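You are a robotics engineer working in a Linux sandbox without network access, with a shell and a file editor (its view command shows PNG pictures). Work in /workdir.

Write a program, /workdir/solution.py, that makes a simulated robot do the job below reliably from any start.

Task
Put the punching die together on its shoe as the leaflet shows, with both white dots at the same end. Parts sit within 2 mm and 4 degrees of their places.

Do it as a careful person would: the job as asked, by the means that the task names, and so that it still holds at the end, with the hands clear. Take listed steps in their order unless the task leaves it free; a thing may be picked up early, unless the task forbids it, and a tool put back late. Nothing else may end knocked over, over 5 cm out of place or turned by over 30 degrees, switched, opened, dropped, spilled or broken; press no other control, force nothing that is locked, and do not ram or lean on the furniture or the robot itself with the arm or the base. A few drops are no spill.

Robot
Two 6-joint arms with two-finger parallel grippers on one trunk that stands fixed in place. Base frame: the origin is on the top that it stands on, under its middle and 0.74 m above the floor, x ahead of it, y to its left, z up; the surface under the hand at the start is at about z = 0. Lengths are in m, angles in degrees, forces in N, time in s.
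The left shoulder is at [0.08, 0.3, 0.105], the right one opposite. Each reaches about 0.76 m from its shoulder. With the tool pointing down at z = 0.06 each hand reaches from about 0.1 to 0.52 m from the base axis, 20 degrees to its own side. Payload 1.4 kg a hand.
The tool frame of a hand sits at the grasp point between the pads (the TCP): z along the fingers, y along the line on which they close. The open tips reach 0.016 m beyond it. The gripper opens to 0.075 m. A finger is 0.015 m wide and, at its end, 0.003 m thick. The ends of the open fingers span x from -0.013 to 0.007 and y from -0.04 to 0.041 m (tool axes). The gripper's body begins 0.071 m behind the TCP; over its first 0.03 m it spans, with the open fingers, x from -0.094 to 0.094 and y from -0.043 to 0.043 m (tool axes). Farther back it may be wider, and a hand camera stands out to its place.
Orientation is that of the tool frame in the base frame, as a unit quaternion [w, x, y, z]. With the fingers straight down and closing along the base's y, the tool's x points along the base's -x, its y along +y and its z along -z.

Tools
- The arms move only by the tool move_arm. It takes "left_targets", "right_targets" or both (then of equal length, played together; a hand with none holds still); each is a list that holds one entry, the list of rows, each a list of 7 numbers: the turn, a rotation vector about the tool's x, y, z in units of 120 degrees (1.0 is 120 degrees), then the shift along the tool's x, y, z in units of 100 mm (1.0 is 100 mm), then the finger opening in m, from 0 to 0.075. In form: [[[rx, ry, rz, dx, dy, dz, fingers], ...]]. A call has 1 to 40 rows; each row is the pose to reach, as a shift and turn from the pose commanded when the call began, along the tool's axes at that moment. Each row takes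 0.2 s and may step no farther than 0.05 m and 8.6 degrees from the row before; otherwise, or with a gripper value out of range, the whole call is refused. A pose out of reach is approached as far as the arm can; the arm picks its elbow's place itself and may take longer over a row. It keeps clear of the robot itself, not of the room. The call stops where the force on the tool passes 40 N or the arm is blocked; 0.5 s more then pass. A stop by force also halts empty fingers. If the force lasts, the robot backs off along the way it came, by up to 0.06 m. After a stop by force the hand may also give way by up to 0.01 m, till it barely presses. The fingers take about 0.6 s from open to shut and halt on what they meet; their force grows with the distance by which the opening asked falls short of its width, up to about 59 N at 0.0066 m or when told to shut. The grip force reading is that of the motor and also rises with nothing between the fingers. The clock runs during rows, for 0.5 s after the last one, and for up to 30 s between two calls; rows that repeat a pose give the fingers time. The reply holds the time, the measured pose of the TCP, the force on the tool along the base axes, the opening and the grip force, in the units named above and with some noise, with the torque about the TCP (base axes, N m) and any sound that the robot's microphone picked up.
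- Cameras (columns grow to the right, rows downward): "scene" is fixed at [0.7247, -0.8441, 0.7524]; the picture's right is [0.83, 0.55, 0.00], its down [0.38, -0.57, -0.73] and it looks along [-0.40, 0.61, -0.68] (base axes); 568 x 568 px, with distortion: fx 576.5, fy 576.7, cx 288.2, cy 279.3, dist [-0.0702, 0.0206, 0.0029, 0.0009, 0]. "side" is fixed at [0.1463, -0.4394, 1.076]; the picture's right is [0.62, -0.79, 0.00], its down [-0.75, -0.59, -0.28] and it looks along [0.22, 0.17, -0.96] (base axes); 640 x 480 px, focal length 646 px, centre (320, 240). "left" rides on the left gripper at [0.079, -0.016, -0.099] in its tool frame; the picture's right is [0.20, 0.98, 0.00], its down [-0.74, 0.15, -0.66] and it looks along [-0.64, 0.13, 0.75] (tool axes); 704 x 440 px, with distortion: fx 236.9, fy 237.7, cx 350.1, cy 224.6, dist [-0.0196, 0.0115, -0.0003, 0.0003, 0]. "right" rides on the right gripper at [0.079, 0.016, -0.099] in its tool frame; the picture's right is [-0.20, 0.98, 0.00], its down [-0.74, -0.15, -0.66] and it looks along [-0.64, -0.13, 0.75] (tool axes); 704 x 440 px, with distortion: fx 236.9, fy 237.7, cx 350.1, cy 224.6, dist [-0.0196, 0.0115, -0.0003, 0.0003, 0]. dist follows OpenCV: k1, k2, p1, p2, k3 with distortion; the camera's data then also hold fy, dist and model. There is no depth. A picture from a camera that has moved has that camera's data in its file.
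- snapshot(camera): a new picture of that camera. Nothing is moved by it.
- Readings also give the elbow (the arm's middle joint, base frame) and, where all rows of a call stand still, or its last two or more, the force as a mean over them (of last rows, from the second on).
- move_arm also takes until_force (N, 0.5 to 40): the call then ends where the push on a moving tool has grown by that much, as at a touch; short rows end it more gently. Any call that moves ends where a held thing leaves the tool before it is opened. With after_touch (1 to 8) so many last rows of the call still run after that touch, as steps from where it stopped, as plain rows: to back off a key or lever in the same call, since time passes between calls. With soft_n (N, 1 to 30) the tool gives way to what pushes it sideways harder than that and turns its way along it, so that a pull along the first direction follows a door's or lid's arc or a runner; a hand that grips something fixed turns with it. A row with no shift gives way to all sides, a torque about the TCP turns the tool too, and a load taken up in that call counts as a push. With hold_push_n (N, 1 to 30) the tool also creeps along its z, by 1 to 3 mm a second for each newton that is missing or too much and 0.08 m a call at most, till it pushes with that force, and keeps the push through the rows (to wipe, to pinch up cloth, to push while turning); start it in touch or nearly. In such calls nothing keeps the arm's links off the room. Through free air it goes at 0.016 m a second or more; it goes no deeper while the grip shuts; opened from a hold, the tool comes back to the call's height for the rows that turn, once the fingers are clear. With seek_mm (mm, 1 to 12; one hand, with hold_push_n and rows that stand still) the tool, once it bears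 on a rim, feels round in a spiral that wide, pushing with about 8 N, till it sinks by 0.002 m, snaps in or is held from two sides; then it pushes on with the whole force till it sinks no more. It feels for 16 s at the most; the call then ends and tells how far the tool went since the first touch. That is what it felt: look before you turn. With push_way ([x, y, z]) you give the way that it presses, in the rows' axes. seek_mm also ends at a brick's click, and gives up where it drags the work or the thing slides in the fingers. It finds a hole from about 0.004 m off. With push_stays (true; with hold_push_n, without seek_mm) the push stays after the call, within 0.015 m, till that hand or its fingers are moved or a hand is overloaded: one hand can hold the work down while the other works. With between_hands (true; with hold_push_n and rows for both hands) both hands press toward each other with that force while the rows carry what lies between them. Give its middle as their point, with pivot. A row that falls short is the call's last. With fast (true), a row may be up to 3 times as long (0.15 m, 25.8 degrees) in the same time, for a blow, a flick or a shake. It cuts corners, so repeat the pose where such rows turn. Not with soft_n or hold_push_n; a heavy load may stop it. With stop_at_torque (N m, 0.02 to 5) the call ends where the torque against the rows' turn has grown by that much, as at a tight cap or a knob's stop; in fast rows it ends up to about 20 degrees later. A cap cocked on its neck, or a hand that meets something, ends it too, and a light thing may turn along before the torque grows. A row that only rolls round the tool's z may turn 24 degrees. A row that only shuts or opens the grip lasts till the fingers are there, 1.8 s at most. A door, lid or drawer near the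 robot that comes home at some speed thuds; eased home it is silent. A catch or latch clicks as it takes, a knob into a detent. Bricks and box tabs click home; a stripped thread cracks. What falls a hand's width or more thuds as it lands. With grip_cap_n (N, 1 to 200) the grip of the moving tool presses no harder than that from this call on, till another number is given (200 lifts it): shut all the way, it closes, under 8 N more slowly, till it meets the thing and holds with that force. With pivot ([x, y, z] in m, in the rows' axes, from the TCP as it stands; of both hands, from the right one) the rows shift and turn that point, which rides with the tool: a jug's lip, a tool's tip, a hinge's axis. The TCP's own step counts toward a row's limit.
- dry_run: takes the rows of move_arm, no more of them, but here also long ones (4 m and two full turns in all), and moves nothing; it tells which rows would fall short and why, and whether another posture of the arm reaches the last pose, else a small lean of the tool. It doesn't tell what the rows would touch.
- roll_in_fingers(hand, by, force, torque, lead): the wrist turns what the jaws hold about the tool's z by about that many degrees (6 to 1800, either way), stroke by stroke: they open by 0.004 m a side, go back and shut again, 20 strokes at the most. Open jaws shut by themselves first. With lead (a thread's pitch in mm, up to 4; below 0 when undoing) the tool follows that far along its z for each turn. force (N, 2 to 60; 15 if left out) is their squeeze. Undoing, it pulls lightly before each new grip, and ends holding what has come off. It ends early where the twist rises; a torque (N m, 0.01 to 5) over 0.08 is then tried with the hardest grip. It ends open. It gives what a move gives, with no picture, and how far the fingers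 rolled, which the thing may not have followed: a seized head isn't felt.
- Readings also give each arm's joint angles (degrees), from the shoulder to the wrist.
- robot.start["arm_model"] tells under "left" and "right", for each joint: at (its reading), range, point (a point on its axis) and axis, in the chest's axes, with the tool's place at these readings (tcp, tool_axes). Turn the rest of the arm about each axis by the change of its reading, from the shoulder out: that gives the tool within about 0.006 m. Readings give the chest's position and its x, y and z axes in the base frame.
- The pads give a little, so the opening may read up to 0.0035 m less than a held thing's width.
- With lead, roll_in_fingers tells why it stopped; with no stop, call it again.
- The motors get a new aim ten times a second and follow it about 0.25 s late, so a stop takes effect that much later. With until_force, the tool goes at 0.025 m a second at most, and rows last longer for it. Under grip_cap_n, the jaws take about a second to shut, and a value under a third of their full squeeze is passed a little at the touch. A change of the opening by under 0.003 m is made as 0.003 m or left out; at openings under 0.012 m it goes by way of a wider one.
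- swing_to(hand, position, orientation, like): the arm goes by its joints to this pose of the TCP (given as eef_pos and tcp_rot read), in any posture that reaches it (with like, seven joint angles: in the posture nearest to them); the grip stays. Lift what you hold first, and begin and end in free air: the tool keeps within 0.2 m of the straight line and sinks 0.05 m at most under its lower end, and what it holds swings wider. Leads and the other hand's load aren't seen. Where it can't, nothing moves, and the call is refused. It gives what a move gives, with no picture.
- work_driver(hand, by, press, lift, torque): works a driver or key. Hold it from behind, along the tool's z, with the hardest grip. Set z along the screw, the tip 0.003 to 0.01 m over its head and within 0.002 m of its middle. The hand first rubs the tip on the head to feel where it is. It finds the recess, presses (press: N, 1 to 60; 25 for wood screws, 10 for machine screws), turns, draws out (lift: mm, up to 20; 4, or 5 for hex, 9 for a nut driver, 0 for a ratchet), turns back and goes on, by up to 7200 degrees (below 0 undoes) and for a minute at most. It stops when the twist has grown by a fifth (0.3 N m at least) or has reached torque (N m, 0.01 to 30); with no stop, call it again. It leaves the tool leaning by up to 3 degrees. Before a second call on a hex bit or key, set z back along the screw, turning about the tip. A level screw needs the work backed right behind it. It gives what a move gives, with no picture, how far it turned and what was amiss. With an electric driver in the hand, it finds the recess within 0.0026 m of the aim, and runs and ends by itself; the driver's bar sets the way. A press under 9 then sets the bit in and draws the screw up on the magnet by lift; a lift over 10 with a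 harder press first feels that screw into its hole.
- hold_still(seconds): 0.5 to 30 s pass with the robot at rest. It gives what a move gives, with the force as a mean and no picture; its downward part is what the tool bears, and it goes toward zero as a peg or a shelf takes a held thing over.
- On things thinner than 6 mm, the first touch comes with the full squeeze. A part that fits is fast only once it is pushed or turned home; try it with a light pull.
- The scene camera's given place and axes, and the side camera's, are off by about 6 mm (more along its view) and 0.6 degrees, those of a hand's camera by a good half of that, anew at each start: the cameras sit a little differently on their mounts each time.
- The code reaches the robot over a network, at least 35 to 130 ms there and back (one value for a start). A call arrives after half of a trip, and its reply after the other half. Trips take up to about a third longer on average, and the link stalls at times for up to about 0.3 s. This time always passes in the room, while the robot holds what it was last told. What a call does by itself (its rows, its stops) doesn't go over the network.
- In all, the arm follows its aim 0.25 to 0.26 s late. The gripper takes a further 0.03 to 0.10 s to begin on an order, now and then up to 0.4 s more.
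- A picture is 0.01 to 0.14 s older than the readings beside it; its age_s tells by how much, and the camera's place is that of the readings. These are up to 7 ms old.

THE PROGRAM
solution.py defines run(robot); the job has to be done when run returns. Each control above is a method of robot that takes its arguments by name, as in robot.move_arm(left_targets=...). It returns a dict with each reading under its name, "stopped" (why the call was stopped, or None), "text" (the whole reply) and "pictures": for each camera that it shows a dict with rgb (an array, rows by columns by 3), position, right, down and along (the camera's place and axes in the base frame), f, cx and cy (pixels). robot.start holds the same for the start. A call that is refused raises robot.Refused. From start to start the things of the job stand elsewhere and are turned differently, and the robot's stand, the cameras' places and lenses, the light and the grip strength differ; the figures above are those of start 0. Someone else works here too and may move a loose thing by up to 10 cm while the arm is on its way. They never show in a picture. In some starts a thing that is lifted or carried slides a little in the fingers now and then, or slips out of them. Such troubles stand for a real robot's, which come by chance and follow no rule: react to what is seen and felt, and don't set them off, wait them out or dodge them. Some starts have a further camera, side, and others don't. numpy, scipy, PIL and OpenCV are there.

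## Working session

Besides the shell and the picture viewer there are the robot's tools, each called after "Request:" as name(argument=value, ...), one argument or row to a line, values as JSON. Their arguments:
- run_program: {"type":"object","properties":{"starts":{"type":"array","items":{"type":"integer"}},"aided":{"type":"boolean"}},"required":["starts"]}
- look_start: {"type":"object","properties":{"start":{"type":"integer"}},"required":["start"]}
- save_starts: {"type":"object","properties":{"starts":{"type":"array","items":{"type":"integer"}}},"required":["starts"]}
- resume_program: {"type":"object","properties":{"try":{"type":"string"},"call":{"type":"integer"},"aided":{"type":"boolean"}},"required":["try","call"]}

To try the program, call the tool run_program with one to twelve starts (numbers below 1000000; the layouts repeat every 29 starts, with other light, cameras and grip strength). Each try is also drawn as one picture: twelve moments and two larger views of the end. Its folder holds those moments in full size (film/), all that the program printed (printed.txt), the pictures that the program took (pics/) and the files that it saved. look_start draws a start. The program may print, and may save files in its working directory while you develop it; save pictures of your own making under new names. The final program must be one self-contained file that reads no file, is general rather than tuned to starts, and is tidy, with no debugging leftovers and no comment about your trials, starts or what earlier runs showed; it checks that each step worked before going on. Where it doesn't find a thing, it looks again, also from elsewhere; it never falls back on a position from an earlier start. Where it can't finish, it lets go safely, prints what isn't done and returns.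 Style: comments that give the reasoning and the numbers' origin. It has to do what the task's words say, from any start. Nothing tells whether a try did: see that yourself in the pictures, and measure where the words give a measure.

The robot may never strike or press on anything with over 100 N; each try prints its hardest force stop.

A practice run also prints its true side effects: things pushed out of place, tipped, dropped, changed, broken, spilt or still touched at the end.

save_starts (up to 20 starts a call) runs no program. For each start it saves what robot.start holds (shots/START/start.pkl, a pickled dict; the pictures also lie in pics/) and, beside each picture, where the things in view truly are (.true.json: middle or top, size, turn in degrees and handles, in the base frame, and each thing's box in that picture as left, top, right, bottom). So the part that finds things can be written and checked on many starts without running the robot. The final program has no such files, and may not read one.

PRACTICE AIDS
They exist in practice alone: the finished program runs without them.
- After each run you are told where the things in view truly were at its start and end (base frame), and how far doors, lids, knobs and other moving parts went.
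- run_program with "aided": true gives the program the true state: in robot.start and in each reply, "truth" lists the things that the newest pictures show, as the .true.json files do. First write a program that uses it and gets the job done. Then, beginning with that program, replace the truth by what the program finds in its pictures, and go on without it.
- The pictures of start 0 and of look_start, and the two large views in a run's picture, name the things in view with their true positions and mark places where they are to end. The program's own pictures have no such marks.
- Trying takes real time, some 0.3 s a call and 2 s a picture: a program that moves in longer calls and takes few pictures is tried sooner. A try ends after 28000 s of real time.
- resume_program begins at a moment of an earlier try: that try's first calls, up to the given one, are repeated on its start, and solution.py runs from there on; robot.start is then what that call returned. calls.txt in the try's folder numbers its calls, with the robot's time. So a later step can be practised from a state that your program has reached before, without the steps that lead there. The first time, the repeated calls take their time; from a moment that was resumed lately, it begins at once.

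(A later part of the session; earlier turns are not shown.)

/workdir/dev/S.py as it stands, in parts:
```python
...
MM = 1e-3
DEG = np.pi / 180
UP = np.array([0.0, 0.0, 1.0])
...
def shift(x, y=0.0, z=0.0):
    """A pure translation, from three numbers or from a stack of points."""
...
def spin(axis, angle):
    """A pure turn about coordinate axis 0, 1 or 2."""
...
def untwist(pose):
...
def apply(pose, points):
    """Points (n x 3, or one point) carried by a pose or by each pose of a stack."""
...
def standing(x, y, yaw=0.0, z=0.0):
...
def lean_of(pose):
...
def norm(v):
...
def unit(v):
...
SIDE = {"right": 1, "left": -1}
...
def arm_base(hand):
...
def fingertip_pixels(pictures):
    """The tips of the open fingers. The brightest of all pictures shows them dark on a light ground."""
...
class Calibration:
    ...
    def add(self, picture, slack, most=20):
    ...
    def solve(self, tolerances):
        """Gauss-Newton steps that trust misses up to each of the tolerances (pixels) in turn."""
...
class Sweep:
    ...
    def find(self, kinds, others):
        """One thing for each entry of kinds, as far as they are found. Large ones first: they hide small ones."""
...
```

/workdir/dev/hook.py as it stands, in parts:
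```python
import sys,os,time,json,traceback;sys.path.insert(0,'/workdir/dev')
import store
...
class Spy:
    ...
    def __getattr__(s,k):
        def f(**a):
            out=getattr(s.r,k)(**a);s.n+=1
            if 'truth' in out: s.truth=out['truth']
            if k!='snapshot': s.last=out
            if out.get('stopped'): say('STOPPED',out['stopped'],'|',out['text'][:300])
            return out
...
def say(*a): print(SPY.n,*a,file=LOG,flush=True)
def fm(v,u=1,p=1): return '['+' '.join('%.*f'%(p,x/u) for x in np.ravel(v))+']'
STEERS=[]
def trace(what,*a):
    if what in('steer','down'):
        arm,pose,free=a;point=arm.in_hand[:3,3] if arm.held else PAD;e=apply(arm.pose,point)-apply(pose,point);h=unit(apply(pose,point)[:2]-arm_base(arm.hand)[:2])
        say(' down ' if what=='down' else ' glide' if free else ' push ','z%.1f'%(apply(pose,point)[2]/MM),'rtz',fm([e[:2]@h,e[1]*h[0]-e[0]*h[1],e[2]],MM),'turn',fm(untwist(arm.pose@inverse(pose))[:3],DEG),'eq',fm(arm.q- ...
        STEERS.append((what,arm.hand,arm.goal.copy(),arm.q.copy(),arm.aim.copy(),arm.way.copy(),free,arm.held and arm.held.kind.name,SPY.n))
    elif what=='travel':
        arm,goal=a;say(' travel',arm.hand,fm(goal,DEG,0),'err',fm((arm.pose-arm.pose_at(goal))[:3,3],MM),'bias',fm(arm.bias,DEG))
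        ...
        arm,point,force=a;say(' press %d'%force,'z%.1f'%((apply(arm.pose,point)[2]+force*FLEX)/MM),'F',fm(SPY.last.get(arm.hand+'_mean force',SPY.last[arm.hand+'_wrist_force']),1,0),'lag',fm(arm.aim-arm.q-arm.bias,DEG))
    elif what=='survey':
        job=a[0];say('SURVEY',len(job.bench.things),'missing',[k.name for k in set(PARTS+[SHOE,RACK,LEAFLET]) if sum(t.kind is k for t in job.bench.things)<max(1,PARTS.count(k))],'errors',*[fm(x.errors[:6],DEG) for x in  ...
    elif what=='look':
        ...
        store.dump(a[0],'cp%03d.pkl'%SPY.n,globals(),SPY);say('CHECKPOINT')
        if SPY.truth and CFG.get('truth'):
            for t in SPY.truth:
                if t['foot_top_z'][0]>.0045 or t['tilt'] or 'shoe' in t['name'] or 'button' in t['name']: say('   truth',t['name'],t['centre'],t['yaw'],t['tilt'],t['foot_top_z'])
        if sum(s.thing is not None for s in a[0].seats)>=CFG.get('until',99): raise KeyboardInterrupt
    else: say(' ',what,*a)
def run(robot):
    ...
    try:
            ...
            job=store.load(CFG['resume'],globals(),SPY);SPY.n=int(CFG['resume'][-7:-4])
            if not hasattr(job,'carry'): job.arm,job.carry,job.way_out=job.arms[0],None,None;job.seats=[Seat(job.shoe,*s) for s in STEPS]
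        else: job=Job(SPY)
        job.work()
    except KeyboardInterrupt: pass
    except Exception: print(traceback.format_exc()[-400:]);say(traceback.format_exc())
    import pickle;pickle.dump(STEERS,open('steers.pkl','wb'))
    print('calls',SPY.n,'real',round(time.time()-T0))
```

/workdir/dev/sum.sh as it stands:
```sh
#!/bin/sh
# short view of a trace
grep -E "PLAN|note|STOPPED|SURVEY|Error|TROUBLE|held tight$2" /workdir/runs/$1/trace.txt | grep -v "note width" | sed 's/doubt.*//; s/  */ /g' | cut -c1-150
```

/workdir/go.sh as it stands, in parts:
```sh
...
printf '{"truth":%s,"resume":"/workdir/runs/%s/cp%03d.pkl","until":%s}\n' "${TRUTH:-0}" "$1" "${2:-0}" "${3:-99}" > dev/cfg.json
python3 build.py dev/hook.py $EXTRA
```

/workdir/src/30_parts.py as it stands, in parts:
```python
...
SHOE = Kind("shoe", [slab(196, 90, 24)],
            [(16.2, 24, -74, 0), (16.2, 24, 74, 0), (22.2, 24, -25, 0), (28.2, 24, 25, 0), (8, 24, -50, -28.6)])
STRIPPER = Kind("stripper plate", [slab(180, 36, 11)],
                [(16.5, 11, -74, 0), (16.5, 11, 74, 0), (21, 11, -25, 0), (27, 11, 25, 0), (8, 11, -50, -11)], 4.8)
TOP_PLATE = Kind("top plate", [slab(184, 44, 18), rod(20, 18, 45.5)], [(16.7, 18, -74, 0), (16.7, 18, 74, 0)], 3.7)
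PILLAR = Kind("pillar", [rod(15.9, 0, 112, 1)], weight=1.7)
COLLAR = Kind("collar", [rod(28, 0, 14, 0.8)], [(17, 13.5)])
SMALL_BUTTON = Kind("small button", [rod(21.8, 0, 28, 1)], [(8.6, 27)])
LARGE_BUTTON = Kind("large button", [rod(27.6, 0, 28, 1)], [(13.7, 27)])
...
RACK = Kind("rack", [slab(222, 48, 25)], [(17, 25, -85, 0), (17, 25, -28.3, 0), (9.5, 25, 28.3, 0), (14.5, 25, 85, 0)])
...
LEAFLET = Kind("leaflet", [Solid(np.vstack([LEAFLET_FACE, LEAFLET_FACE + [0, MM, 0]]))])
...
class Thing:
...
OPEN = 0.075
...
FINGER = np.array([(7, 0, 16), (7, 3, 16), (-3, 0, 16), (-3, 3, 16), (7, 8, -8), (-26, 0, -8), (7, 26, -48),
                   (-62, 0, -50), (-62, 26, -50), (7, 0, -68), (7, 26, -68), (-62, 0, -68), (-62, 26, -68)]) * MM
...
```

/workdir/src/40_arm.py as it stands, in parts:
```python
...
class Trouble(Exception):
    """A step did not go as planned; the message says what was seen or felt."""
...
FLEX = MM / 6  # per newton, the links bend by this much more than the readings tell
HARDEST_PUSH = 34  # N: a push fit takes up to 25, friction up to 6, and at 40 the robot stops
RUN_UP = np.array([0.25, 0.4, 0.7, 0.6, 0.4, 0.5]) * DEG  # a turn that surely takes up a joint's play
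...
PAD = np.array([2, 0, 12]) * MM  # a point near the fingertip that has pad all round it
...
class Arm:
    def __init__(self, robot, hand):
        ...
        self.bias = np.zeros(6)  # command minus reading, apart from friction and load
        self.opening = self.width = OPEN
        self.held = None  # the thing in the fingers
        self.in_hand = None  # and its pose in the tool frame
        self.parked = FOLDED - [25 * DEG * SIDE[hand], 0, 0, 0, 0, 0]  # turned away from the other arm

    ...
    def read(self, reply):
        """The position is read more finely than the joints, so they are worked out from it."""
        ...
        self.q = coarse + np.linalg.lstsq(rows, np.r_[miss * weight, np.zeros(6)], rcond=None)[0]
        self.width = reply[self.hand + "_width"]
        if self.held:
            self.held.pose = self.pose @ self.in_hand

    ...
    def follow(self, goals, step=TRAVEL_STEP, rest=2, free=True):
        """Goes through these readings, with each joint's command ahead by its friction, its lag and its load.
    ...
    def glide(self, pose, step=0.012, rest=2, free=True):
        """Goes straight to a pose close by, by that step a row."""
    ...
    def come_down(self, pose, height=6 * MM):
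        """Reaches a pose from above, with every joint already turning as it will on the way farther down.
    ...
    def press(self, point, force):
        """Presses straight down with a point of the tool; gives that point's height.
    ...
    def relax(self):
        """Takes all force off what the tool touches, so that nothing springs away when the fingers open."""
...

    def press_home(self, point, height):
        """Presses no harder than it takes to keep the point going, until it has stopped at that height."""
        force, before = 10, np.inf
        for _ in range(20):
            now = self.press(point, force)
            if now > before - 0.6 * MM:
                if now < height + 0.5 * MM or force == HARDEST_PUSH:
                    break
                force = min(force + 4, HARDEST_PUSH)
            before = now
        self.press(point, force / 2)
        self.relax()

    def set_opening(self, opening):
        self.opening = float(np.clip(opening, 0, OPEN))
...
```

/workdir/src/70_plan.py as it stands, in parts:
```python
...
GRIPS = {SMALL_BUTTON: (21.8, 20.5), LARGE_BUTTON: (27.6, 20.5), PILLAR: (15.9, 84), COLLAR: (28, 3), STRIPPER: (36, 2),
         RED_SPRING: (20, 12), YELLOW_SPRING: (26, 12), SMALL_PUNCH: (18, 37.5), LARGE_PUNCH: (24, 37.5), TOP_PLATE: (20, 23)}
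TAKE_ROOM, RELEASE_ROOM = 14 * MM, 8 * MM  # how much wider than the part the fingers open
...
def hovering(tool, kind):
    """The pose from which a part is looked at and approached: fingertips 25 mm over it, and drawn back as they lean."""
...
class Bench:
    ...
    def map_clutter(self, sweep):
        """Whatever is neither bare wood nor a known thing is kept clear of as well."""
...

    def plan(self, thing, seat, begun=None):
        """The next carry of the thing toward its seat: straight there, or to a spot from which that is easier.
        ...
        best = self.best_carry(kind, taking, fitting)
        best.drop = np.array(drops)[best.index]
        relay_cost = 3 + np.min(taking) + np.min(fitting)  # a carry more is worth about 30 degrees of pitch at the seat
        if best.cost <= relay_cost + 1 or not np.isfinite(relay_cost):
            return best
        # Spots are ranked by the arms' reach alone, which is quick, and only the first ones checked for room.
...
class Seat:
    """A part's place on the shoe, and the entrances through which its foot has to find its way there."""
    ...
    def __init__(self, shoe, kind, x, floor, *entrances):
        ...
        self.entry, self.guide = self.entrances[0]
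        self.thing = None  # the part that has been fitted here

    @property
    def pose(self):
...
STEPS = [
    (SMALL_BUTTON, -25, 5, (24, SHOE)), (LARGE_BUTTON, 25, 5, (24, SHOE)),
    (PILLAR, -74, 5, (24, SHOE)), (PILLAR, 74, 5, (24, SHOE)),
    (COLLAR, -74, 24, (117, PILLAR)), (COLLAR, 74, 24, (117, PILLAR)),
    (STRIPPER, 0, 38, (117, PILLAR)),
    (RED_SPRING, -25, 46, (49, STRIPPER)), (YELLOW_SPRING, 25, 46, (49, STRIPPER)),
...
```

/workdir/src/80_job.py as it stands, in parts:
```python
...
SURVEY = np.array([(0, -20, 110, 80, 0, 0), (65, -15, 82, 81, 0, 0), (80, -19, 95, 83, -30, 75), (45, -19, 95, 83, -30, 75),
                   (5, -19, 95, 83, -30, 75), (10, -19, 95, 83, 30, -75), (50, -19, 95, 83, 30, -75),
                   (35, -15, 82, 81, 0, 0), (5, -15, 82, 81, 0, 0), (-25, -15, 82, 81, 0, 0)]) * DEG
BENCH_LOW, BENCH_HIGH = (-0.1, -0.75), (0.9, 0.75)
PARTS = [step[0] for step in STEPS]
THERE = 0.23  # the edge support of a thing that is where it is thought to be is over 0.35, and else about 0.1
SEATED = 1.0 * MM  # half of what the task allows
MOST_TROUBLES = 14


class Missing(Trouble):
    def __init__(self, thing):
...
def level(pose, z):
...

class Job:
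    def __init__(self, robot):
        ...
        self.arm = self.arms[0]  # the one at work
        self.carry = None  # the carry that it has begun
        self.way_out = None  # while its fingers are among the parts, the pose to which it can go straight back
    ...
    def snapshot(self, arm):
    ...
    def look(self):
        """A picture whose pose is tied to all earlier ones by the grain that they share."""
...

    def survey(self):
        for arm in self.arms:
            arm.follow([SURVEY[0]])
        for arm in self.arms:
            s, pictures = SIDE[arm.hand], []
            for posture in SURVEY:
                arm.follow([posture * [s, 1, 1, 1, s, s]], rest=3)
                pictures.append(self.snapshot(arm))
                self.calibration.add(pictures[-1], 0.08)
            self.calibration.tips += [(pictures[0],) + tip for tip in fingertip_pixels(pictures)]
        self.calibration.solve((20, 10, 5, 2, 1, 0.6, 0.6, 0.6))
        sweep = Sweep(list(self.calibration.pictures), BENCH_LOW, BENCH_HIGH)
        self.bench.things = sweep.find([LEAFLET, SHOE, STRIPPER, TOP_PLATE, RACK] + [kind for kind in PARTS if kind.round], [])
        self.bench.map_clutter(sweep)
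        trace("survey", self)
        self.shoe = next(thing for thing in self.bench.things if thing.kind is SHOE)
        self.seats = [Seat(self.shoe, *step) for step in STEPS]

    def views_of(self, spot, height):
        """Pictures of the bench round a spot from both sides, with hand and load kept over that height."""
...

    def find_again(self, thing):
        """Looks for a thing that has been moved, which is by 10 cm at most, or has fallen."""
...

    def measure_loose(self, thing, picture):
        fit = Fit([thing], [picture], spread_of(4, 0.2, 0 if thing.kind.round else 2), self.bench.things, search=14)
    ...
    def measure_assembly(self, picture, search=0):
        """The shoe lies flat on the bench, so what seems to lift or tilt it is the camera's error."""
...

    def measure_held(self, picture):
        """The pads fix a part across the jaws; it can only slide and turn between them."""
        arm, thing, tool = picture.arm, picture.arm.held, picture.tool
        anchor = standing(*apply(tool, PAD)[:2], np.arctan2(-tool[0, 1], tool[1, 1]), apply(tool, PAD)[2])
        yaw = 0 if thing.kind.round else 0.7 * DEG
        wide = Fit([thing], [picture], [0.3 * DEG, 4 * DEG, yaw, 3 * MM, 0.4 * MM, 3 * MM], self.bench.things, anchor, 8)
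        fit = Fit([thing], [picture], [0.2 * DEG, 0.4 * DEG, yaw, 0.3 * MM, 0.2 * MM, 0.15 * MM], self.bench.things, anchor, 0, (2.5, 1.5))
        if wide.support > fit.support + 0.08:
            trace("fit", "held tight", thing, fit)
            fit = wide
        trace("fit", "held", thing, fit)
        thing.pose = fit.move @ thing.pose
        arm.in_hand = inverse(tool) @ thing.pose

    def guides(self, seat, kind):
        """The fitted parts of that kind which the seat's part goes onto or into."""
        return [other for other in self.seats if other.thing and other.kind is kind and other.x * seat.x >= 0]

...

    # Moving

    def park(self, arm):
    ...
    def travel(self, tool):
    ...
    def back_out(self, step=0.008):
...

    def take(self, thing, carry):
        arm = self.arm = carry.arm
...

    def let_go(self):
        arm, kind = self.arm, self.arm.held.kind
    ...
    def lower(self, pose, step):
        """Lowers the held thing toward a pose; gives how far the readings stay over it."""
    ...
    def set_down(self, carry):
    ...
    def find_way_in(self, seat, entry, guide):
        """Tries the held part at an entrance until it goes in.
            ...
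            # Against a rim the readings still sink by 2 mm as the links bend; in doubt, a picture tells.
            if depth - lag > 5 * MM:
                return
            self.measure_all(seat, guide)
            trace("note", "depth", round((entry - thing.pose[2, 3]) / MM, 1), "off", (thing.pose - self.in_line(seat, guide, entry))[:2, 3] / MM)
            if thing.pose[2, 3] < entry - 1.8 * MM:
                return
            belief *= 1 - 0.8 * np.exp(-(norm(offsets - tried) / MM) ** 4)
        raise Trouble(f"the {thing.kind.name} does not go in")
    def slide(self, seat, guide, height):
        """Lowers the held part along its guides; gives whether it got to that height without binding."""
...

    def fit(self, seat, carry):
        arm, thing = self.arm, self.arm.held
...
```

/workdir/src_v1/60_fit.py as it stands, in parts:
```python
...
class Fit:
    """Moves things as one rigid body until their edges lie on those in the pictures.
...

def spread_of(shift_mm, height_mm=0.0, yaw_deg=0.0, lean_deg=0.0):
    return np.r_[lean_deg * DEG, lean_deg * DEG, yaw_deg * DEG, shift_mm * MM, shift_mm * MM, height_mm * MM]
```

View /workdir/runs/019_start0/film.png

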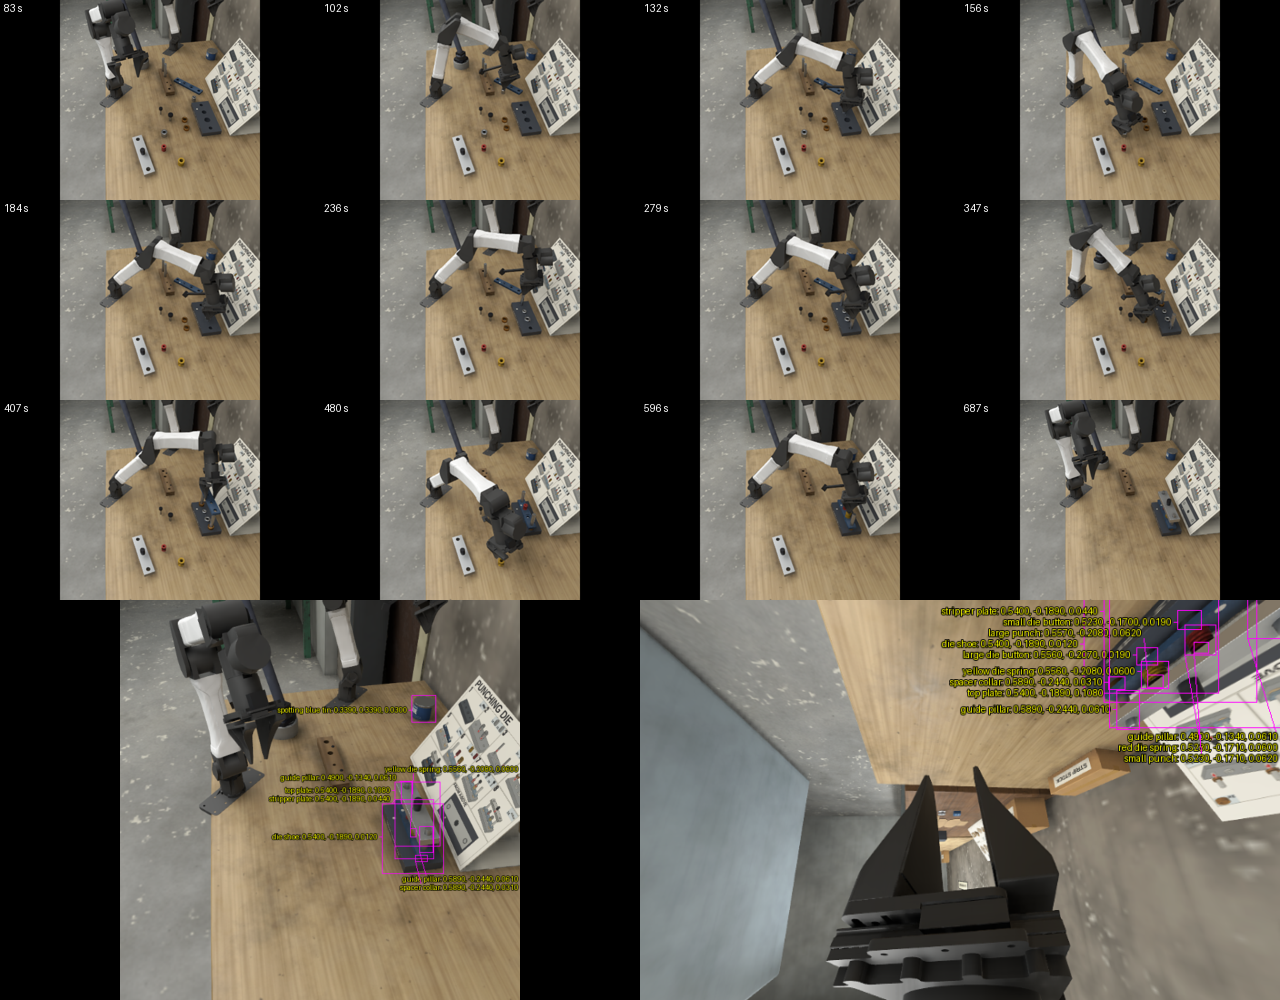

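```bash
cd /workdir && awk '$1>=349' runs/019_start0/trace.txt | grep -v "look" | sed 's/ eq \[[^]]*\]//; s/  */ /g; s/top plate/TP/' | cut -c1-150; python3 dev/lk.py 019_start0 355 360 367 375
```

```text
349 note width 19.4 of 20.0
350 fit loose TP sup 0.62 n 210 x [0.0 0.0 0.1] [-0.2 -0.1 -0.2] -0.06 doubt [0.00 0.00 0.06] [0.06 0.13 0.12]
350 held off (tool axes) [0.1 -0.1 0.1] [0.9 0.4 -0.7]
351 glide z47.3 rtz [-1.2 -0.6 -1.6] turn [0.3 0.5 0.0] Fz -7
352 travel right [13 43 35 78 3 14] err [-1.2 1.0 1.1] bias [0.1 -0.2 0.3 -0.3 0.0 0.1]
353 fit held TP sup 0.70 n 208 x [0.2 -0.5 -0.0] [-0.2 0.2 -0.1] -0.16 doubt [0.11 0.21 0.10] [0.11 0.07 0.10]
353 fit assembly shoe sup 0.58 n 392 x [0.0 0.0 -0.1] [0.8 0.8 0.1] -0.07 doubt [0.09 0.09 0.08] [0.24 0.16 0.36]
353 fit guide pillar sup 0.64 n 12 x [-0.1 -0.3 -0.0] [-0.0 0.0 -0.0] -0.03 doubt [0.38 0.20 0.00] [0.15 0.15 0.10]
353 fit guide pillar sup 0.71 n 40 x [-0.0 -0.0 0.0] [-0.0 0.0 -0.0] -0.03 doubt [0.21 0.37 0.00] [0.15 0.14 0.10]
354 down z122.0 rtz [-0.4 1.5 -1.8] turn [0.3 0.4 -0.0] Fz 2
355 fit held TP sup 0.70 n 207 x [0.6 -0.7 -0.1] [0.0 0.1 0.0] 0.06 doubt [0.12 0.18 0.10] [0.12 0.08 0.11]
355 fit assembly shoe sup 0.59 n 321 x [0.0 -0.0 -0.1] [0.0 0.3 0.3] -0.03 doubt [0.10 0.10 0.08] [0.21 0.16 0.33]
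355 fit guide pillar sup 0.60 n 9 x [-0.0 -0.0 0.0] [-0.0 0.0 -0.0] -0.00 doubt [0.39 0.21 0.00] [0.14 0.15 0.10]
355 fit guide pillar sup 0.69 n 24 x [-0.0 -0.0 -0.0] [-0.0 0.0 -0.0] 0.04 doubt [0.24 0.38 0.00] [0.15 0.14 0.10]
356 down z120.5 rtz [-1.2 -0.3 -0.8] turn [0.0 0.4 -0.2] Fz 2
357 down z120.5 rtz [1.0 0.3 1.1] turn [0.1 -0.2 0.0] Fz -6
358 push z115.5 rtz [0.3 -0.2 1.0] turn [0.0 -0.2 0.1] Fz 3
359 push z110.0 rtz [2.0 -2.3 3.8] turn [-0.3 -0.9 0.3] Fz 5
359 note try 0 offset [0. 0.] tried [ 0.35 -0.15] lag 3.8
360 fit held TP sup 0.72 n 207 x [-0.0 -0.9 -0.3] [0.0 -0.2 -0.0] -0.06 doubt [0.13 0.17 0.09] [0.11 0.07 0.11]
360 fit assembly shoe sup 0.60 n 321 x [0.0 0.1 -0.2] [1.0 0.4 0.0] -0.05 doubt [0.10 0.09 0.08] [0.25 0.16 0.35]
360 fit guide pillar sup 0.76 n 7 x [0.1 0.3 -0.0] [0.0 -0.0 -0.0] 0.03 doubt [0.38 0.21 0.00] [0.14 0.15 0.10]
360 fit guide pillar sup 0.66 n 29 x [0.2 0.1 0.0] [0.0 -0.0 -0.0] -0.07 doubt [0.23 0.38 0.00] [0.15 0.14 0.10]
360 note depth 1.7 off [2.24 0.76]
361 down z122.0 rtz [3.7 0.0 3.7] turn [0.2 -1.0 0.1] Fz -9
362 fit held TP sup 0.78 n 207 x [-0.2 -0.2 -0.2] [-0.2 0.0 -0.1] -0.39 doubt [0.11 0.17 0.09] [0.11 0.07 0.11]
362 fit assembly shoe sup 0.60 n 337 x [-0.1 0.0 0.1] [-0.8 -0.1 -0.3] -0.12 doubt [0.09 0.09 0.09] [0.21 0.15 0.33]
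362 fit guide pillar sup 0.66 n 6 x [0.0 0.0 -0.0] [0.0 -0.0 -0.0] 0.00 doubt [0.39 0.19 0.00] [0.15 0.15 0.10]
362 fit guide pillar sup 0.71 n 35 x [-0.2 -0.1 -0.0] [-0.0 0.0 -0.0] 0.09 doubt [0.21 0.37 0.00] [0.15 0.14 0.10]
363 down z120.5 rtz [-1.1 -0.5 -1.7] turn [-0.2 0.2 0.0] Fz -7
364 down z120.5 rtz [0.5 0.2 1.2] turn [-0.1 -0.3 0.1] Fz -6
365 push z115.5 rtz [-0.2 0.2 0.4] turn [0.0 -0.1 -0.0] Fz 4
366 push z110.0 rtz [2.4 0.8 3.1] turn [0.3 -0.7 -0.1] Fz 5
366 note try 1 offset [-0.45 0.15] tried [-0.66 0.3 ] lag 3.1
367 fit held tight TP sup 0.20 n 209 x [-0.0 0.2 -1.1] [-0.1 -0.0 -0.0] -0.04 doubt [0.17 0.33 0.22] [0.18 0.13 0.13]
367 fit held TP sup 0.28 n 214 x [0.2 2.1 0.1] [-0.2 0.8 3.4] -0.03 doubt [0.20 0.34 0.23] [0.29 0.16 0.33]
367 fit assembly shoe sup 0.57 n 336 x [0.1 -0.0 -0.2] [-0.6 0.4 0.0] -0.09 doubt [0.10 0.09 0.08] [0.20 0.15 0.31]
367 fit guide pillar sup 0.54 n 13 x [-0.0 -0.0 -0.0] [0.0 -0.0 0.0] 0.00 doubt [0.39 0.20 0.00] [0.14 0.15 0.10]
367 fit guide pillar sup 0.51 n 27 x [0.2 0.1 -0.0] [0.0 -0.0 -0.0] 0.03 doubt [0.25 0.38 0.00] [0.15 0.14 0.10]
367 note depth 1.0 off [1.28 1.54]
368 down z122.0 rtz [0.4 -0.9 1.2] turn [-0.1 -0.3 0.0] Fz -2
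369 fit held tight TP sup 0.22 n 207 x [-0.1 -0.0 -0.4] [-0.3 -0.2 -0.1] 0.02 doubt [0.17 0.26 0.18] [0.14 0.10 0.13]
369 fit held TP sup 0.67 n 217 x [0.2 2.1 -1.5] [-0.5 0.0 -3.9] -0.16 doubt [0.12 0.20 0.10] [0.19 0.12 0.21]
369 fit assembly shoe sup 0.58 n 316 x [-0.0 -0.0 0.1] [0.3 0.1 -0.0] -0.07 doubt [0.10 0.09 0.09] [0.23 0.16 0.35]
369 fit guide pillar sup 0.36 n 8 x [0.1 0.2 -0.0] [0.0 -0.0 -0.0] 0.01 doubt [0.39 0.22 0.00] [0.15 0.15 0.10]
369 fit guide pillar sup 0.68 n 22 x [-0.1 -0.1 -0.0] [-0.0 0.0 -0.0] 0.01 doubt [0.24 0.38 0.00] [0.15 0.14 0.10]
370 down z120.5 rtz [-1.7 -0.6 -2.4] turn [-0.1 0.4 -0.1] Fz 1
371 down z120.5 rtz [-1.5 0.4 -2.9] turn [0.0 0.5 -0.1] Fz -6
372 down z120.5 rtz [-1.2 0.5 -1.3] turn [0.0 0.2 0.2] Fz 1
373 push z115.5 rtz [-0.5 0.3 0.4] turn [0.1 0.1 0.2] Fz 2
374 push z110.0 rtz [2.9 1.0 3.5] turn [0.3 -0.7 0.0] Fz -10
374 note try 2 offset [0.3 0. ] tried [-0.29 0.19] lag 3.5
375 fit held TP sup 0.64 n 220 x [0.2 1.2 -1.0] [-0.0 -0.1 -0.1] -0.18 doubt [0.10 0.19 0.11] [0.13 0.09 0.11]
375 fit assembly shoe sup 0.60 n 364 x [-0.0 -0.0 0.0] [-0.2 -0.0 0.2] -0.04 doubt [0.09 0.09 0.08] [0.21 0.16 0.29]
375 fit guide pillar sup 0.60 n 10 x [-0.0 -0.0 0.0] [-0.0 0.0 -0.0] -0.00 doubt [0.39 0.18 0.00] [0.15 0.15 0.10]
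375 fit guide pillar sup 0.69 n 31 x [-0.2 -0.1 -0.0] [-0.0 0.0 -0.0] 0.04 doubt [0.23 0.37 0.00] [0.15 0.14 0.10]
375 note depth 2.8 off [2.17 1.27]
376 push z103.6 rtz [1.0 1.5 0.2] turn [0.2 -0.0 -0.0] Fz -0
377 push z93.1 rtz [1.1 1.3 0.0] turn [0.2 0.0 -0.0] Fz -0
378 push z82.5 rtz [1.4 1.2 2.5] turn [0.3 -0.4 0.0] Fz -2
379 press -1 z114.5 F [7 2 -0] lag [0.0 -0.0 -0.1 -0.3 0.0 0.0]
380 press -1 z115.2 F [-10 -3 -9] lag [0.0 -0.3 0.6 -0.9 0.0 0.0]
382 glide z161.1 rtz [1.3 -0.1 2.3] turn [0.0 -0.3 0.0] Fz -5
383 fit assembly shoe sup 0.47 n 221 x [0.0 0.0 0.0] [0.7 0.1 -0.0] 0.01 doubt [0.10 0.10 0.11] [0.22 0.20 0.32]
383 fit seated at 84 TP sup 0.74 n 201 x [0.9 -0.5 0.2] [0.1 0.1 0.3] -0.22 doubt [0.23 0.16 0.09] [0.23 0.17 0.31]
383 note proud 0.3 lean 1.1
```

View /workdir/v/a.png

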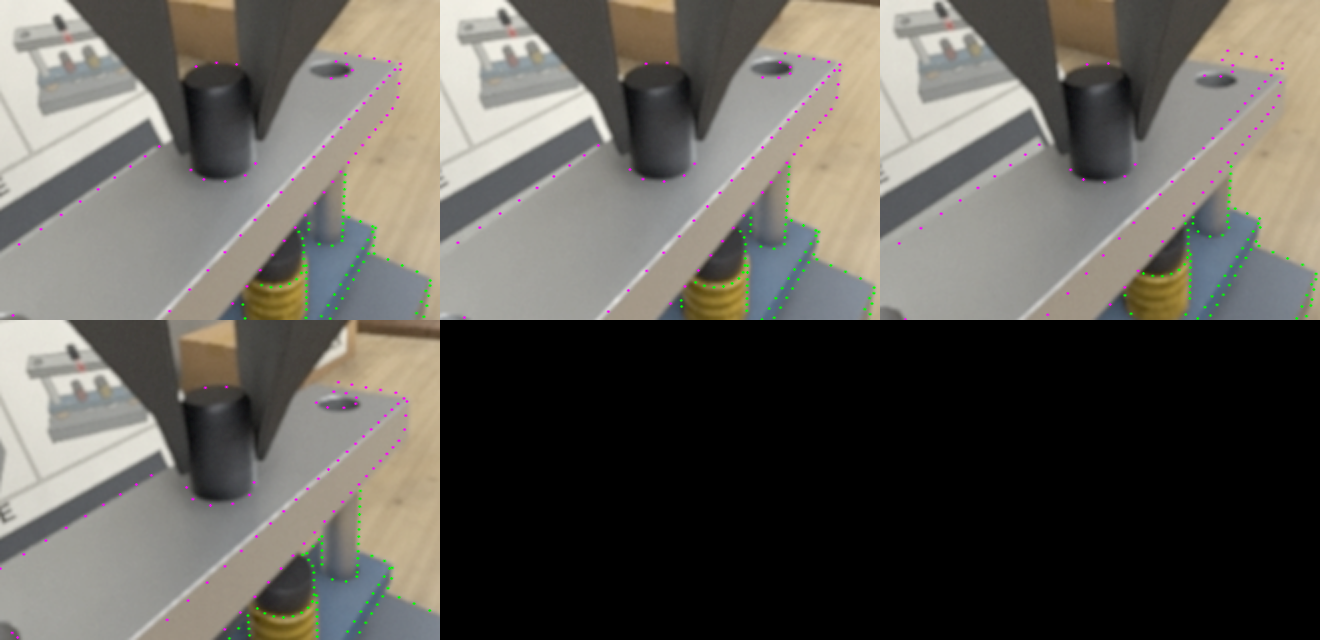

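```bash
cd /workdir && cat > dev/ed.py <<'E'
def sub(f,a,b):
    f='/workdir/'+f;s=open(f).read();assert s.count(a)==1,(f,s.count(a),a);open(f,'w').write(s.replace(a,b))
def between(f,a,b,new):
    f='/workdir/'+f;s=open(f).read();assert s.count(a)==1,(f,s.count(a),a);i=s.index(a);j=s.index(b,i+1) if b else len(s);open(f,'w').write(s[:i]+new+s[j:])
E
python3 - <<'E'
import sys;sys.path.insert(0,'/workdir/dev')
from ed import *
f='src/40_arm.py'
sub(f,"HARDEST_PUSH = 34  # N: a push fit takes up to 25, friction up to 6, and at 40 the robot stops","HARDEST_PUSH = 32  # N, as read: a push fit takes up to 25, friction up to 6, and at 40 the robot stops")
sub(f,'''        self.width = reply[self.hand + "_width"]
''','''        self.width, self.force = reply[self.hand + "_width"], norm(reply[self.hand + "_wrist_force"])
''')
sub(f,'''        self.opening = self.width = OPEN
''','''        self.opening = self.width = OPEN
        self.force = 0.0
''')
between(f,'    def press_home(self','    def set_opening','''    def press_home(self, point, height):
        """Presses no harder than it takes to keep the point going, until it has stopped at that height."""
        force, before = 14, np.inf
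        for _ in range(20):
            now = self.press(point, force)
            if now > before - MM:
                if now < height + 0.5 * MM or self.force > HARDEST_PUSH or force > 1.4 * HARDEST_PUSH:
                    break
                force += 4
            before = now
        self.press(point, force / 2)
        self.relax()

''')
f='src/60_fit.py'
sub(f,'def spread_of(','''def best_fit(thing, poses, picture, spread, others, anchor=None, **how):
    """Fits the thing from each of these poses; gives the best support and the pose that goes with it."""
    others = [other for other in others if other is not thing]
    fits = [Fit([Thing(thing.kind, pose)], [picture], spread, others, anchor, **how) for pose in poses]
    best = int(np.argmax([fit.support for fit in fits]))
    trace("fit", f"best {best} of {len(fits)}", thing, fits[best])
    return fits[best].support, fits[best].move @ poses[best]


def spread_of(''')
f='src/70_plan.py'
sub(f,'def plan(self, thing, seat, begun=None):','def plan(self, thing, seat, begun=None, straight=True):')
sub(f,'''        best.drop = np.array(drops)[best.index]
''','''        best.drop = np.array(drops)[best.index]
        if not straight:
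            best.cost = np.inf
''')
sub(f,'''        self.thing = None  # the part that has been fitted here
''','''        self.thing = None  # the part that has been fitted here
        self.feet = np.array([rim.mean(0) * [1, 0, 0] for rim in kind.rims[:2]] or [np.zeros(3)])  # where it has to enter
''')
f='src/80_job.py'
between(f,'    def survey(self','    def views_of','''    def survey(self):
        for arm in self.arms:
            arm.follow([SURVEY[0]])
        for arm in self.arms:
            s, pictures = SIDE[arm.hand], []
            for posture in SURVEY:
                arm.follow([posture * [s, 1, 1, 1, s, s]], rest=3)
                pictures.append(self.snapshot(arm))
                self.calibration.add(pictures[-1], 0.08)
            self.calibration.tips += [(pictures[0],) + tip for tip in fingertip_pixels(pictures)]
        self.calibration.solve((20, 10, 5, 2, 1, 0.6, 0.6, 0.6))
        sweep = Sweep(list(self.calibration.pictures), BENCH_LOW, BENCH_HIGH)
        self.bench.things = sweep.find([LEAFLET, SHOE, STRIPPER, TOP_PLATE, RACK] + [kind for kind in PARTS if kind.round], [])
        self.bench.map_clutter(sweep)
        trace("survey", self)
        self.shoe = (self.loose(SHOE) or [self.search(SHOE)])[0]
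        self.seats = [Seat(self.shoe, *step) for step in STEPS]

''')
between(f,'    def find_again(self','    def measure_loose','''    def search(self, kind, spot=None, height=0.08):
        """Looks for a thing round the spot where it was last seen, and then all over the bench."""
        spots = np.array(list(itertools.product((0.22, 0.45), np.linspace(-0.55, 0.55, 6))))
        if spot is not None:
            spots = [spot] + sorted(spots, key=lambda other: norm(other - spot))
        pictures = []
        for spot in spots:
            if not self.arm.held:
                self.arm = min(self.arms, key=lambda arm: norm(spot - arm_base(arm.hand)[:2]) - 0.1 * (arm is self.arm))
            pictures = pictures[-4:] + self.views_of(spot, height)
            reach = 0.2 + kind.radius
            found = Sweep(pictures, spot - reach, spot + reach).find([kind], self.bench.things)
            trace("note", "search", kind.name, spot, [t.pose[:2, 3] * 1000 for t in found])
            if found:
                self.bench.things.append(found[0])
                return found[0]
        raise Hopeless(f"the {kind.name} cannot be found")

    def find_again(self, thing):
        """Finds a thing that has been moved or has fallen. What has been fitted to the shoe moves with it."""
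        group = self.assembly if thing is self.shoe else [thing]
        self.bench.things = [other for other in self.bench.things if other not in group]
        height = max(part.kind.height + part.pose[2, 3] for part in group) if thing is self.shoe else thing.kind.height
        move = self.search(thing.kind, thing.pose[:2, 3], height + 0.03).pose @ inverse(thing.pose)
        self.bench.things[-1:] = group
        for part in group:
            part.pose = move @ part.pose

    @property
    def assembly(self):
        return [self.shoe] + [seat.thing for seat in self.seats if seat.thing]

    def loose(self, kind):
        return [thing for thing in self.bench.things if thing.kind is kind and thing not in self.assembly]

''')
between(f,'    def measure_held(self','    def guides(self','''    def measure_held(self, picture):
        """The pads fix a part across the jaws; it can only slide and swing between them."""
        arm, thing, tool, others = picture.arm, picture.arm.held, picture.tool, self.bench.things
        anchor = standing(*apply(tool, PAD)[:2], np.arctan2(-tool[0, 1], tool[1, 1]), apply(tool, PAD)[2])
        yaw = 0 if thing.kind.round else 0.7 * DEG
        firm = [0.3 * DEG, 0.5 * DEG, yaw, 0.3 * MM, 0.2 * MM, 0.15 * MM]
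        slack = [0.6 * DEG, 4 * DEG, 3 * yaw, 3 * MM, 0.4 * MM, 3 * MM]
        support, pose = best_fit(thing, [thing.pose], picture, firm, others, anchor, reaches=(2.5, 1.5))
        swung = anchor @ spin(1, np.arange(-12, 13, 3) * DEG * 1.0 if support < 0.5 else np.zeros(1)) @ inverse(anchor) @ thing.pose
        slid = max(best_fit(thing, swung, picture, slack, others, anchor, search=12),
                   best_fit(thing, swung, picture, slack, others, anchor, reaches=(7, 4, 2.5, 1.5)), key=lambda fit: fit[0])
        if slid[0] > max(support + 0.08, THERE):
            trace("note", "slid", untwist(inverse(anchor) @ slid[1] @ inverse(thing.pose) @ anchor) / np.repeat([DEG, MM], 3), support, slid[0])
            pose = slid[1]
        thing.pose, arm.in_hand = pose, inverse(tool) @ pose

''')
between(f,'    def guides(self','    # Moving','''    def guide_of(self, seat, kind):
        """The seat of the fitted part that has this entrance, if that part has any play on the shoe."""
        return next((other for other in self.seats if other.kind is kind and kind is not PILLAR and other.thing), None)

    def measure_all(self, seat, guide, search=0):
        picture = self.look()
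        self.measure_held(picture)
        self.measure_assembly(picture, search)
        owner = self.guide_of(seat, guide)
        if owner:
            fit = Fit([owner.thing], [picture], spread_of(0.4, 0.1, 0 if guide.round else 0.2), self.bench.things, reaches=(2.5, 1.5))
            trace("fit", "guide", owner.thing, fit)
            if guide.round and fit.support < THERE and fit.count > 30:
                raise Missing(owner.thing)
            owner.thing.pose = fit.move @ owner.thing.pose

    def in_line(self, seat, guide, height):
        """The part's pose with its foot at that height, in line with the part that guides it."""
        owner = self.guide_of(seat, guide)
        pose = shift((height - seat.floor) * UP) @ seat.pose
        return level(owner.thing.pose @ inverse(owner.pose) @ pose if owner else pose, height)

    def measure_seated(self, seat, thing):
        """Finds the part at its seat or over it; gives how far it stands too high."""
        picture = self.look()
        self.measure_assembly(picture)
        spread = spread_of(0.3, 5, 0 if thing.kind.round else 0.2, 0.5)
        poses = [self.in_line(seat, seat.guide, z) for z in np.arange(seat.floor, seat.entry + 4 * MM, 8 * MM)]
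        support, pose = best_fit(thing, poses[:1], picture, spread, self.bench.things, search=10)
        if support < 2 * THERE:
            support, pose = best_fit(thing, poses, picture, spread, self.bench.things, search=10)
        if support < THERE:
            raise Missing(thing)
        thing.pose = pose
        trace("note", "proud", round((pose[2, 3] - seat.floor) / MM, 1), "lean", round(lean_of(pose) / DEG, 1), "support", round(support, 2))
        return pose[2, 3] - seat.floor

''')
between(f,'    def take(self','    def let_go','''    def close_on(self, thing, grasp):
        """From the way out, comes down on a thing and grips it."""
        arm, kind, tool = self.arm, thing.kind, thing.pose @ grasp
        away = (self.way_out - tool)[:3, 3]
        arm.come_down(shift(0.7 * away) @ tool, 0.3 * away[2])
        arm.glide(shift(unit(away) * 5 * MM) @ tool, 0.008)
        arm.glide(tool, 0.003, free=False)
        arm.set_opening(0)
        trace("note", f"width {arm.width / MM:.1f} of {GRIPS[kind][0]:.1f}")
        if not arm.grips(kind):
            raise Missing(thing)

    def take(self, thing, carry):
        arm = self.arm = carry.arm
        kind = thing.kind
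        arm.opening = GRIPS[kind][0] * MM + TAKE_ROOM
        self.travel(hovering(thing.pose @ carry.taken, kind))
        self.measure_loose(thing, self.look())
        tool = thing.pose @ carry.taken
        self.way_out = hovering(tool, kind)
        self.close_on(thing, carry.taken)
        picture = self.look()
        self.measure_loose(thing, picture)
        thing.pose = thing.pose @ carry.taken @ inverse(carry.left)
        arm.held, arm.in_hand, self.carry = thing, inverse(picture.tool) @ thing.pose, carry
        trace("held", arm, carry)
        if kind is PILLAR:  # straight up out of the rack
            self.way_out = shift(0.035 * UP) @ tool
        self.back_out(0.006)

''')
sub(f,'if not arm.grips(kind):','if not holds(arm, kind):')
sub(f,'class Job:','''def holds(arm, kind):
    """The pads give, so a part reads up to 3.5 mm thinner than it is."""
    return -4.5 < arm.width / MM - GRIPS[kind][0] < 2


class Job:''')
sub(f,'class Missing(Trouble):','''class Hopeless(Exception):
    """The job cannot be finished."""


class Missing(Trouble):''')
sub(f,'''            if depth - lag > 5 * MM:
                return
            self.measure_all(seat, guide)
            trace("note", "depth", round((entry - thing.pose[2, 3]) / MM, 1), "off", (thing.pose - self.in_line(seat, guide, entry))[:2, 3] / MM)
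            if thing.pose[2, 3] < entry - 1.8 * MM:
                return
''','''            if depth - lag > 5 * MM and thing.kind.round:
                return
            self.measure_all(seat, guide)
            trace("note", "depth", (entry - apply(thing.pose, seat.feet)[:, 2]) / MM, "off", (apply(thing.pose, seat.feet) - apply(self.in_line(seat, guide, entry), seat.feet))[:, :2].ravel() / MM)
            if apply(thing.pose, seat.feet)[:, 2].max() < entry - 1.8 * MM:
                return
''')
between(f,'    def fit(self',None,'''    def insert(self, seat, drop):
        """Brings the held part through the entrances that are still ahead of it and down to its seat, and lets go."""
        arm, thing = self.arm, self.arm.held
        for entry, guide in seat.entrances:
            if thing.pose[2, 3] > entry + 20 * MM and not self.slide(seat, seat.guide, entry + 11 * MM):
                raise Trouble(f"the {thing.kind.name} binds")
            if apply(thing.pose, seat.feet)[:, 2].max() > entry - 2.5 * MM:
                self.find_way_in(seat, entry, guide)
        tight = thing.kind in TAMPING and (thing.kind is not PILLAR or not self.slide(seat, guide, seat.floor - 1.5 * MM))
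        if tight:
            arm.press_home(arm.in_hand[:3, 3], seat.floor)
        else:
            for _ in range(3):
                if self.slide(seat, guide, seat.floor + drop - 1.5 * MM):
                    break
                self.lower(self.in_line(seat, guide, thing.pose[2, 3] + 5 * MM), 2 * MM)
                self.measure_all(seat, guide)
            arm.relax()
        self.let_go()

    def tamp(self, seat, thing, carry):
        """Presses on a part that stands proud with the fingertips' lower corners."""
        arm = self.arm
        tool = level(thing.pose, 0) @ carry.left
        corner = max(FINGER[[0, 2]] * [1, 0, 1], key=lambda point: -apply(tool, point)[2])
        tool = shift(apply(thing.pose, thing.kind.height * UP) - apply(tool, corner)) @ tool
        arm.set_opening(TAMPING[thing.kind])
        arm.come_down(shift(4 * MM * UP) @ tool)
        arm.glide(shift(-3 * MM * UP) @ tool, 0.002, free=False)
        arm.press_home(corner, seat.floor + thing.kind.height)
        arm.glide(shift(15 * MM * UP) @ tool, 0.006)
        arm.set_opening(GRIPS[thing.kind][0] * MM + TAKE_ROOM)

    def fit(self, seat, carry):
        arm, thing = self.arm, self.arm.held
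        self.travel(level(seat.pose, seat.entry + seat.HOVER) @ inverse(arm.in_hand))
        self.measure_all(seat, seat.guide, 12)
        over = self.way_out = self.in_line(seat, seat.guide, seat.entry + seat.HOVER) @ inverse(arm.in_hand)
        self.insert(seat, carry.drop)
        for _ in range(4):
            proud = self.measure_seated(seat, thing)
            if proud < SEATED and lean_of(thing.pose) < 2 * DEG:
                seat.thing = thing
                if thing.kind in (PILLAR, COLLAR, SMALL_BUTTON, LARGE_BUTTON):
                    thing.pose = seat.pose
                return
            self.way_out = over
            if thing.kind in TAMPING and thing.pose[2, 3] < seat.entry - 2.5 * MM:
                self.tamp(seat, thing, carry)
                self.way_out = None
            else:
                self.close_on(thing, carry.left)
                arm.held, arm.in_hand, self.carry = thing, inverse(arm.pose) @ thing.pose, carry
                self.measure_all(seat, seat.guide)
                self.insert(seat, carry.drop)
        raise Hopeless(f"the {thing.kind.name} stays {proud / MM:.0f} mm over its seat")

    def fill(self, seat):
        """One carry toward filling the seat."""
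        held = self.arm.held
        if held and held.kind is not seat.kind:  # an earlier seat has become empty: this part has to wait on the bench
            later = next(other for other in self.seats if other.kind is held.kind and not other.thing)
            carry, thing = self.bench.plan(held, later, self.carry, straight=False), held
        else:
            things = [held] if held else self.loose(seat.kind) or [self.search(seat.kind)]
            carry, thing = min(((self.bench.plan(thing, seat, self.carry), thing) for thing in things), key=lambda plan: plan[0].cost)
        trace("plan", seat, thing, carry)
        if not np.isfinite(carry.cost):
            raise Hopeless(f"there is no way to bring the {thing.kind.name} to its place")
        if not held:
            self.take(thing, carry)
        if carry.spot is None:
            self.fit(seat, carry)
        else:
            self.set_down(carry)

    def recover(self, trouble):
        """Gets the hand clear, and notes what has to be looked for."""
        arm = self.arm
        if isinstance(trouble, Missing):
            self.lost.append(trouble.thing)
        if arm.held:
            arm.set_opening(0)
            if not holds(arm, arm.held.kind):
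                self.lost.append(arm.held)
                arm.held = self.carry = None
        if not arm.held and arm.opening == 0:
            arm.set_opening(arm.width + TAKE_ROOM)
        self.back_out()
        for seat in self.seats:
            if seat.thing in self.lost:
                seat.thing = None

    def work(self):
        trouble = None
        for _ in range(len(STEPS) + SPARE_ROUNDS):
            try:
                if trouble:
                    self.recover(trouble)
                    trouble = None
                if not self.seats:
                    self.survey()
                while self.lost:
                    self.find_again(self.lost[-1])
                    self.lost.pop()
                seat = next((seat for seat in self.seats if not seat.thing), None)
                if seat is None:
                    for arm in self.arms:
                        self.park(arm)
                    return
                trace("checkpoint", self)
                self.fill(seat)
            except Trouble as error:
                trace("trouble", self, error)
                trouble = error
        raise Hopeless(f"too much went wrong; last of all, {trouble}")


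def run(robot):
    try:
        Job(robot).work()
    except Hopeless as reason:
        print("Not done:", reason)
''')
sub(f,'MOST_TROUBLES = 14\n','''SPARE_ROUNDS = 30  # carries and fresh tries beyond one for each part
# Parts that may sit tight in the shoe, and the opening at which both fingertips stand on their tops.
TAMPING = {SMALL_BUTTON: 11 * MM, LARGE_BUTTON: 17 * MM, PILLAR: 2 * MM}
''')
sub(f,'''        self.carry = None  # the carry''','''        self.lost = []  # things that have to be looked for
        self.carry = None  # the carry''')
sub(f,"np.arange(-12, 13, 3) * DEG * 1.0 if","np.arange(-12, 13, 3) * DEG if")
f='dev/hook.py'
sub(f,"    elif what=='survey':","""    elif what=='trouble':
        job,e=a;say('TROUBLE',e,'| width %.1f'%(job.arm.width/MM),'tool',fm(job.arm.pose[:3,3],MM,0))
        trace('look',job,job.snapshot(job.arm));show_truth()
    elif what=='survey':""")
between(f,"        if SPY.truth and CFG.get('truth'):","        if sum(s.thing","        show_truth()\n")
sub(f,"def trace(what","""SEEN={}
def show_truth():
    for t in SPY.truth or []:
        k=(t['name'],tuple(t['centre']),t['tilt'])
        if k not in SEEN:
            if SEEN.get('started'): say('   truth',t['name'],t['centre'],t['yaw'],'tilt',t['tilt'],t['foot_top_z'])
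            SEEN[k]=1
    if SPY.truth: SEEN['started']=1
def trace(what""")
sub(f,"            if 'truth' in out: s.truth=out['truth']","            if 'truth' in out: s.truth=out['truth']\n            if k=='snapshot' and 'SURVEY' not in SEEN: [SEEN.setdefault((t['name'],tuple(t['centre']),t['tilt']),1) for t in s.truth or []]")
sub(f,"        job=a[0];say('SURVEY'","        SEEN['SURVEY']=SEEN['started']=1;job=a[0];say('SURVEY'")
sub(f,"            if not hasattr(job,'carry'): job.arm,job.carry,job.way_out=job.arms[0],None,None;job.seats=[Seat(job.shoe,*s) for s in STEPS]\n","""            SEEN['SURVEY']=1;job.__dict__.setdefault('lost',[]);old=job.seats;job.seats=[Seat(job.shoe,*s) for s in STEPS]
            for s,o in zip(job.seats,old): s.thing=o.thing
""")
sub(f,"    except KeyboardInterrupt: pass\n","    except KeyboardInterrupt: pass\n    except Hopeless as e: print('Not done:',e);say('TROUBLE hopeless',e)\n")
E
sed -i 's/held tight\$2/truth.*tilt [1-9][0-9]$2/' dev/sum.sh; ./go.sh 019_start0 343; ls runs/019_start0/cp*
```

```text
runs/019_start0/cp044.pkl
runs/019_start0/cp085.pkl
runs/019_start0/cp120.pkl
runs/019_start0/cp142.pkl
runs/019_start0/cp164.pkl
runs/019_start0/cp192.pkl
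runs/019_start0/cp218.pkl
runs/019_start0/cp243.pkl
runs/019_start0/cp266.pkl
runs/019_start0/cp289.pkl
runs/019_start0/cp316.pkl
runs/019_start0/cp343.pkl
```

Request:
resume_program(
  try="019_start0",
  call=343,
)

```text
start 0: the program ran to its end; ended at 656 s after 24 calls; force stops 0; side effects: none; picture: runs/020_start0/film.png
truly, at the start (base frame, m): die shoe middle [0.54, -0.189, 0.012], turned -48.0 degrees; guide pillar middle [0.17, 0.0, 0.06], turned -45.0 degrees; spacer collar middle [0.493, -0.292, 0.007], turned -57.0 degrees; guide pillar middle [0.21, -0.04, 0.06], turned -45.0 degrees; spacer collar middle [0.462, -0.254, 0.007], turned 63.0 degrees; small die button middle [0.433, -0.104, 0.014], turned 80.0 degrees; red die spring middle [0.467, -0.445, 0.014], turned -73.0 degrees; small punch middle [0.343, -0.283, 0.023], turned -146.0 degrees; large die button middle [0.427, -0.381, 0.014], turned 85.0 degrees; yellow die spring middle [0.561, -0.461, 0.014], turned 54.0 degrees; large punch middle [0.403, -0.29, 0.023], turned -77.0 degrees; stripper plate middle [0.352, -0.018, 0.006], turned -7.0 degrees; top plate middle [0.411, -0.516, 0.023], turned 144.0 degrees; spotting blue tin middle [0.339, 0.339, 0.03], turned -45.0 degrees; leaflet middle [0.614, 0.003, 0.133], turned -49.0 degrees
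truly, at the end (base frame, m): die shoe middle [0.54, -0.189, 0.012], turned -48.0 degrees; guide pillar middle [0.49, -0.134, 0.061], turned -93.0 degrees; spacer collar middle [0.49, -0.134, 0.031], turned -36.0 degrees; guide pillar middle [0.589, -0.244, 0.061], turned -103.0 degrees; spacer collar middle [0.589, -0.244, 0.031], turned 65.0 degrees; small die button middle [0.523, -0.17, 0.019], turned 50.0 degrees; red die spring middle [0.523, -0.171, 0.06], turned -41.0 degrees; small punch middle [0.523, -0.171, 0.062], turned -129.0 degrees; large die button middle [0.556, -0.207, 0.019], turned 105.0 degrees; yellow die spring middle [0.556, -0.208, 0.06], turned 115.0 degrees; large punch middle [0.557, -0.208, 0.062], turned -64.0 degrees; stripper plate middle [0.54, -0.189, 0.044], turned -48.0 degrees; top plate middle [0.539, -0.189, 0.108], turned 133.0 degrees; spotting blue tin middle [0.339, 0.339, 0.03], turned -45.0 degrees
calls 367 real 95
```

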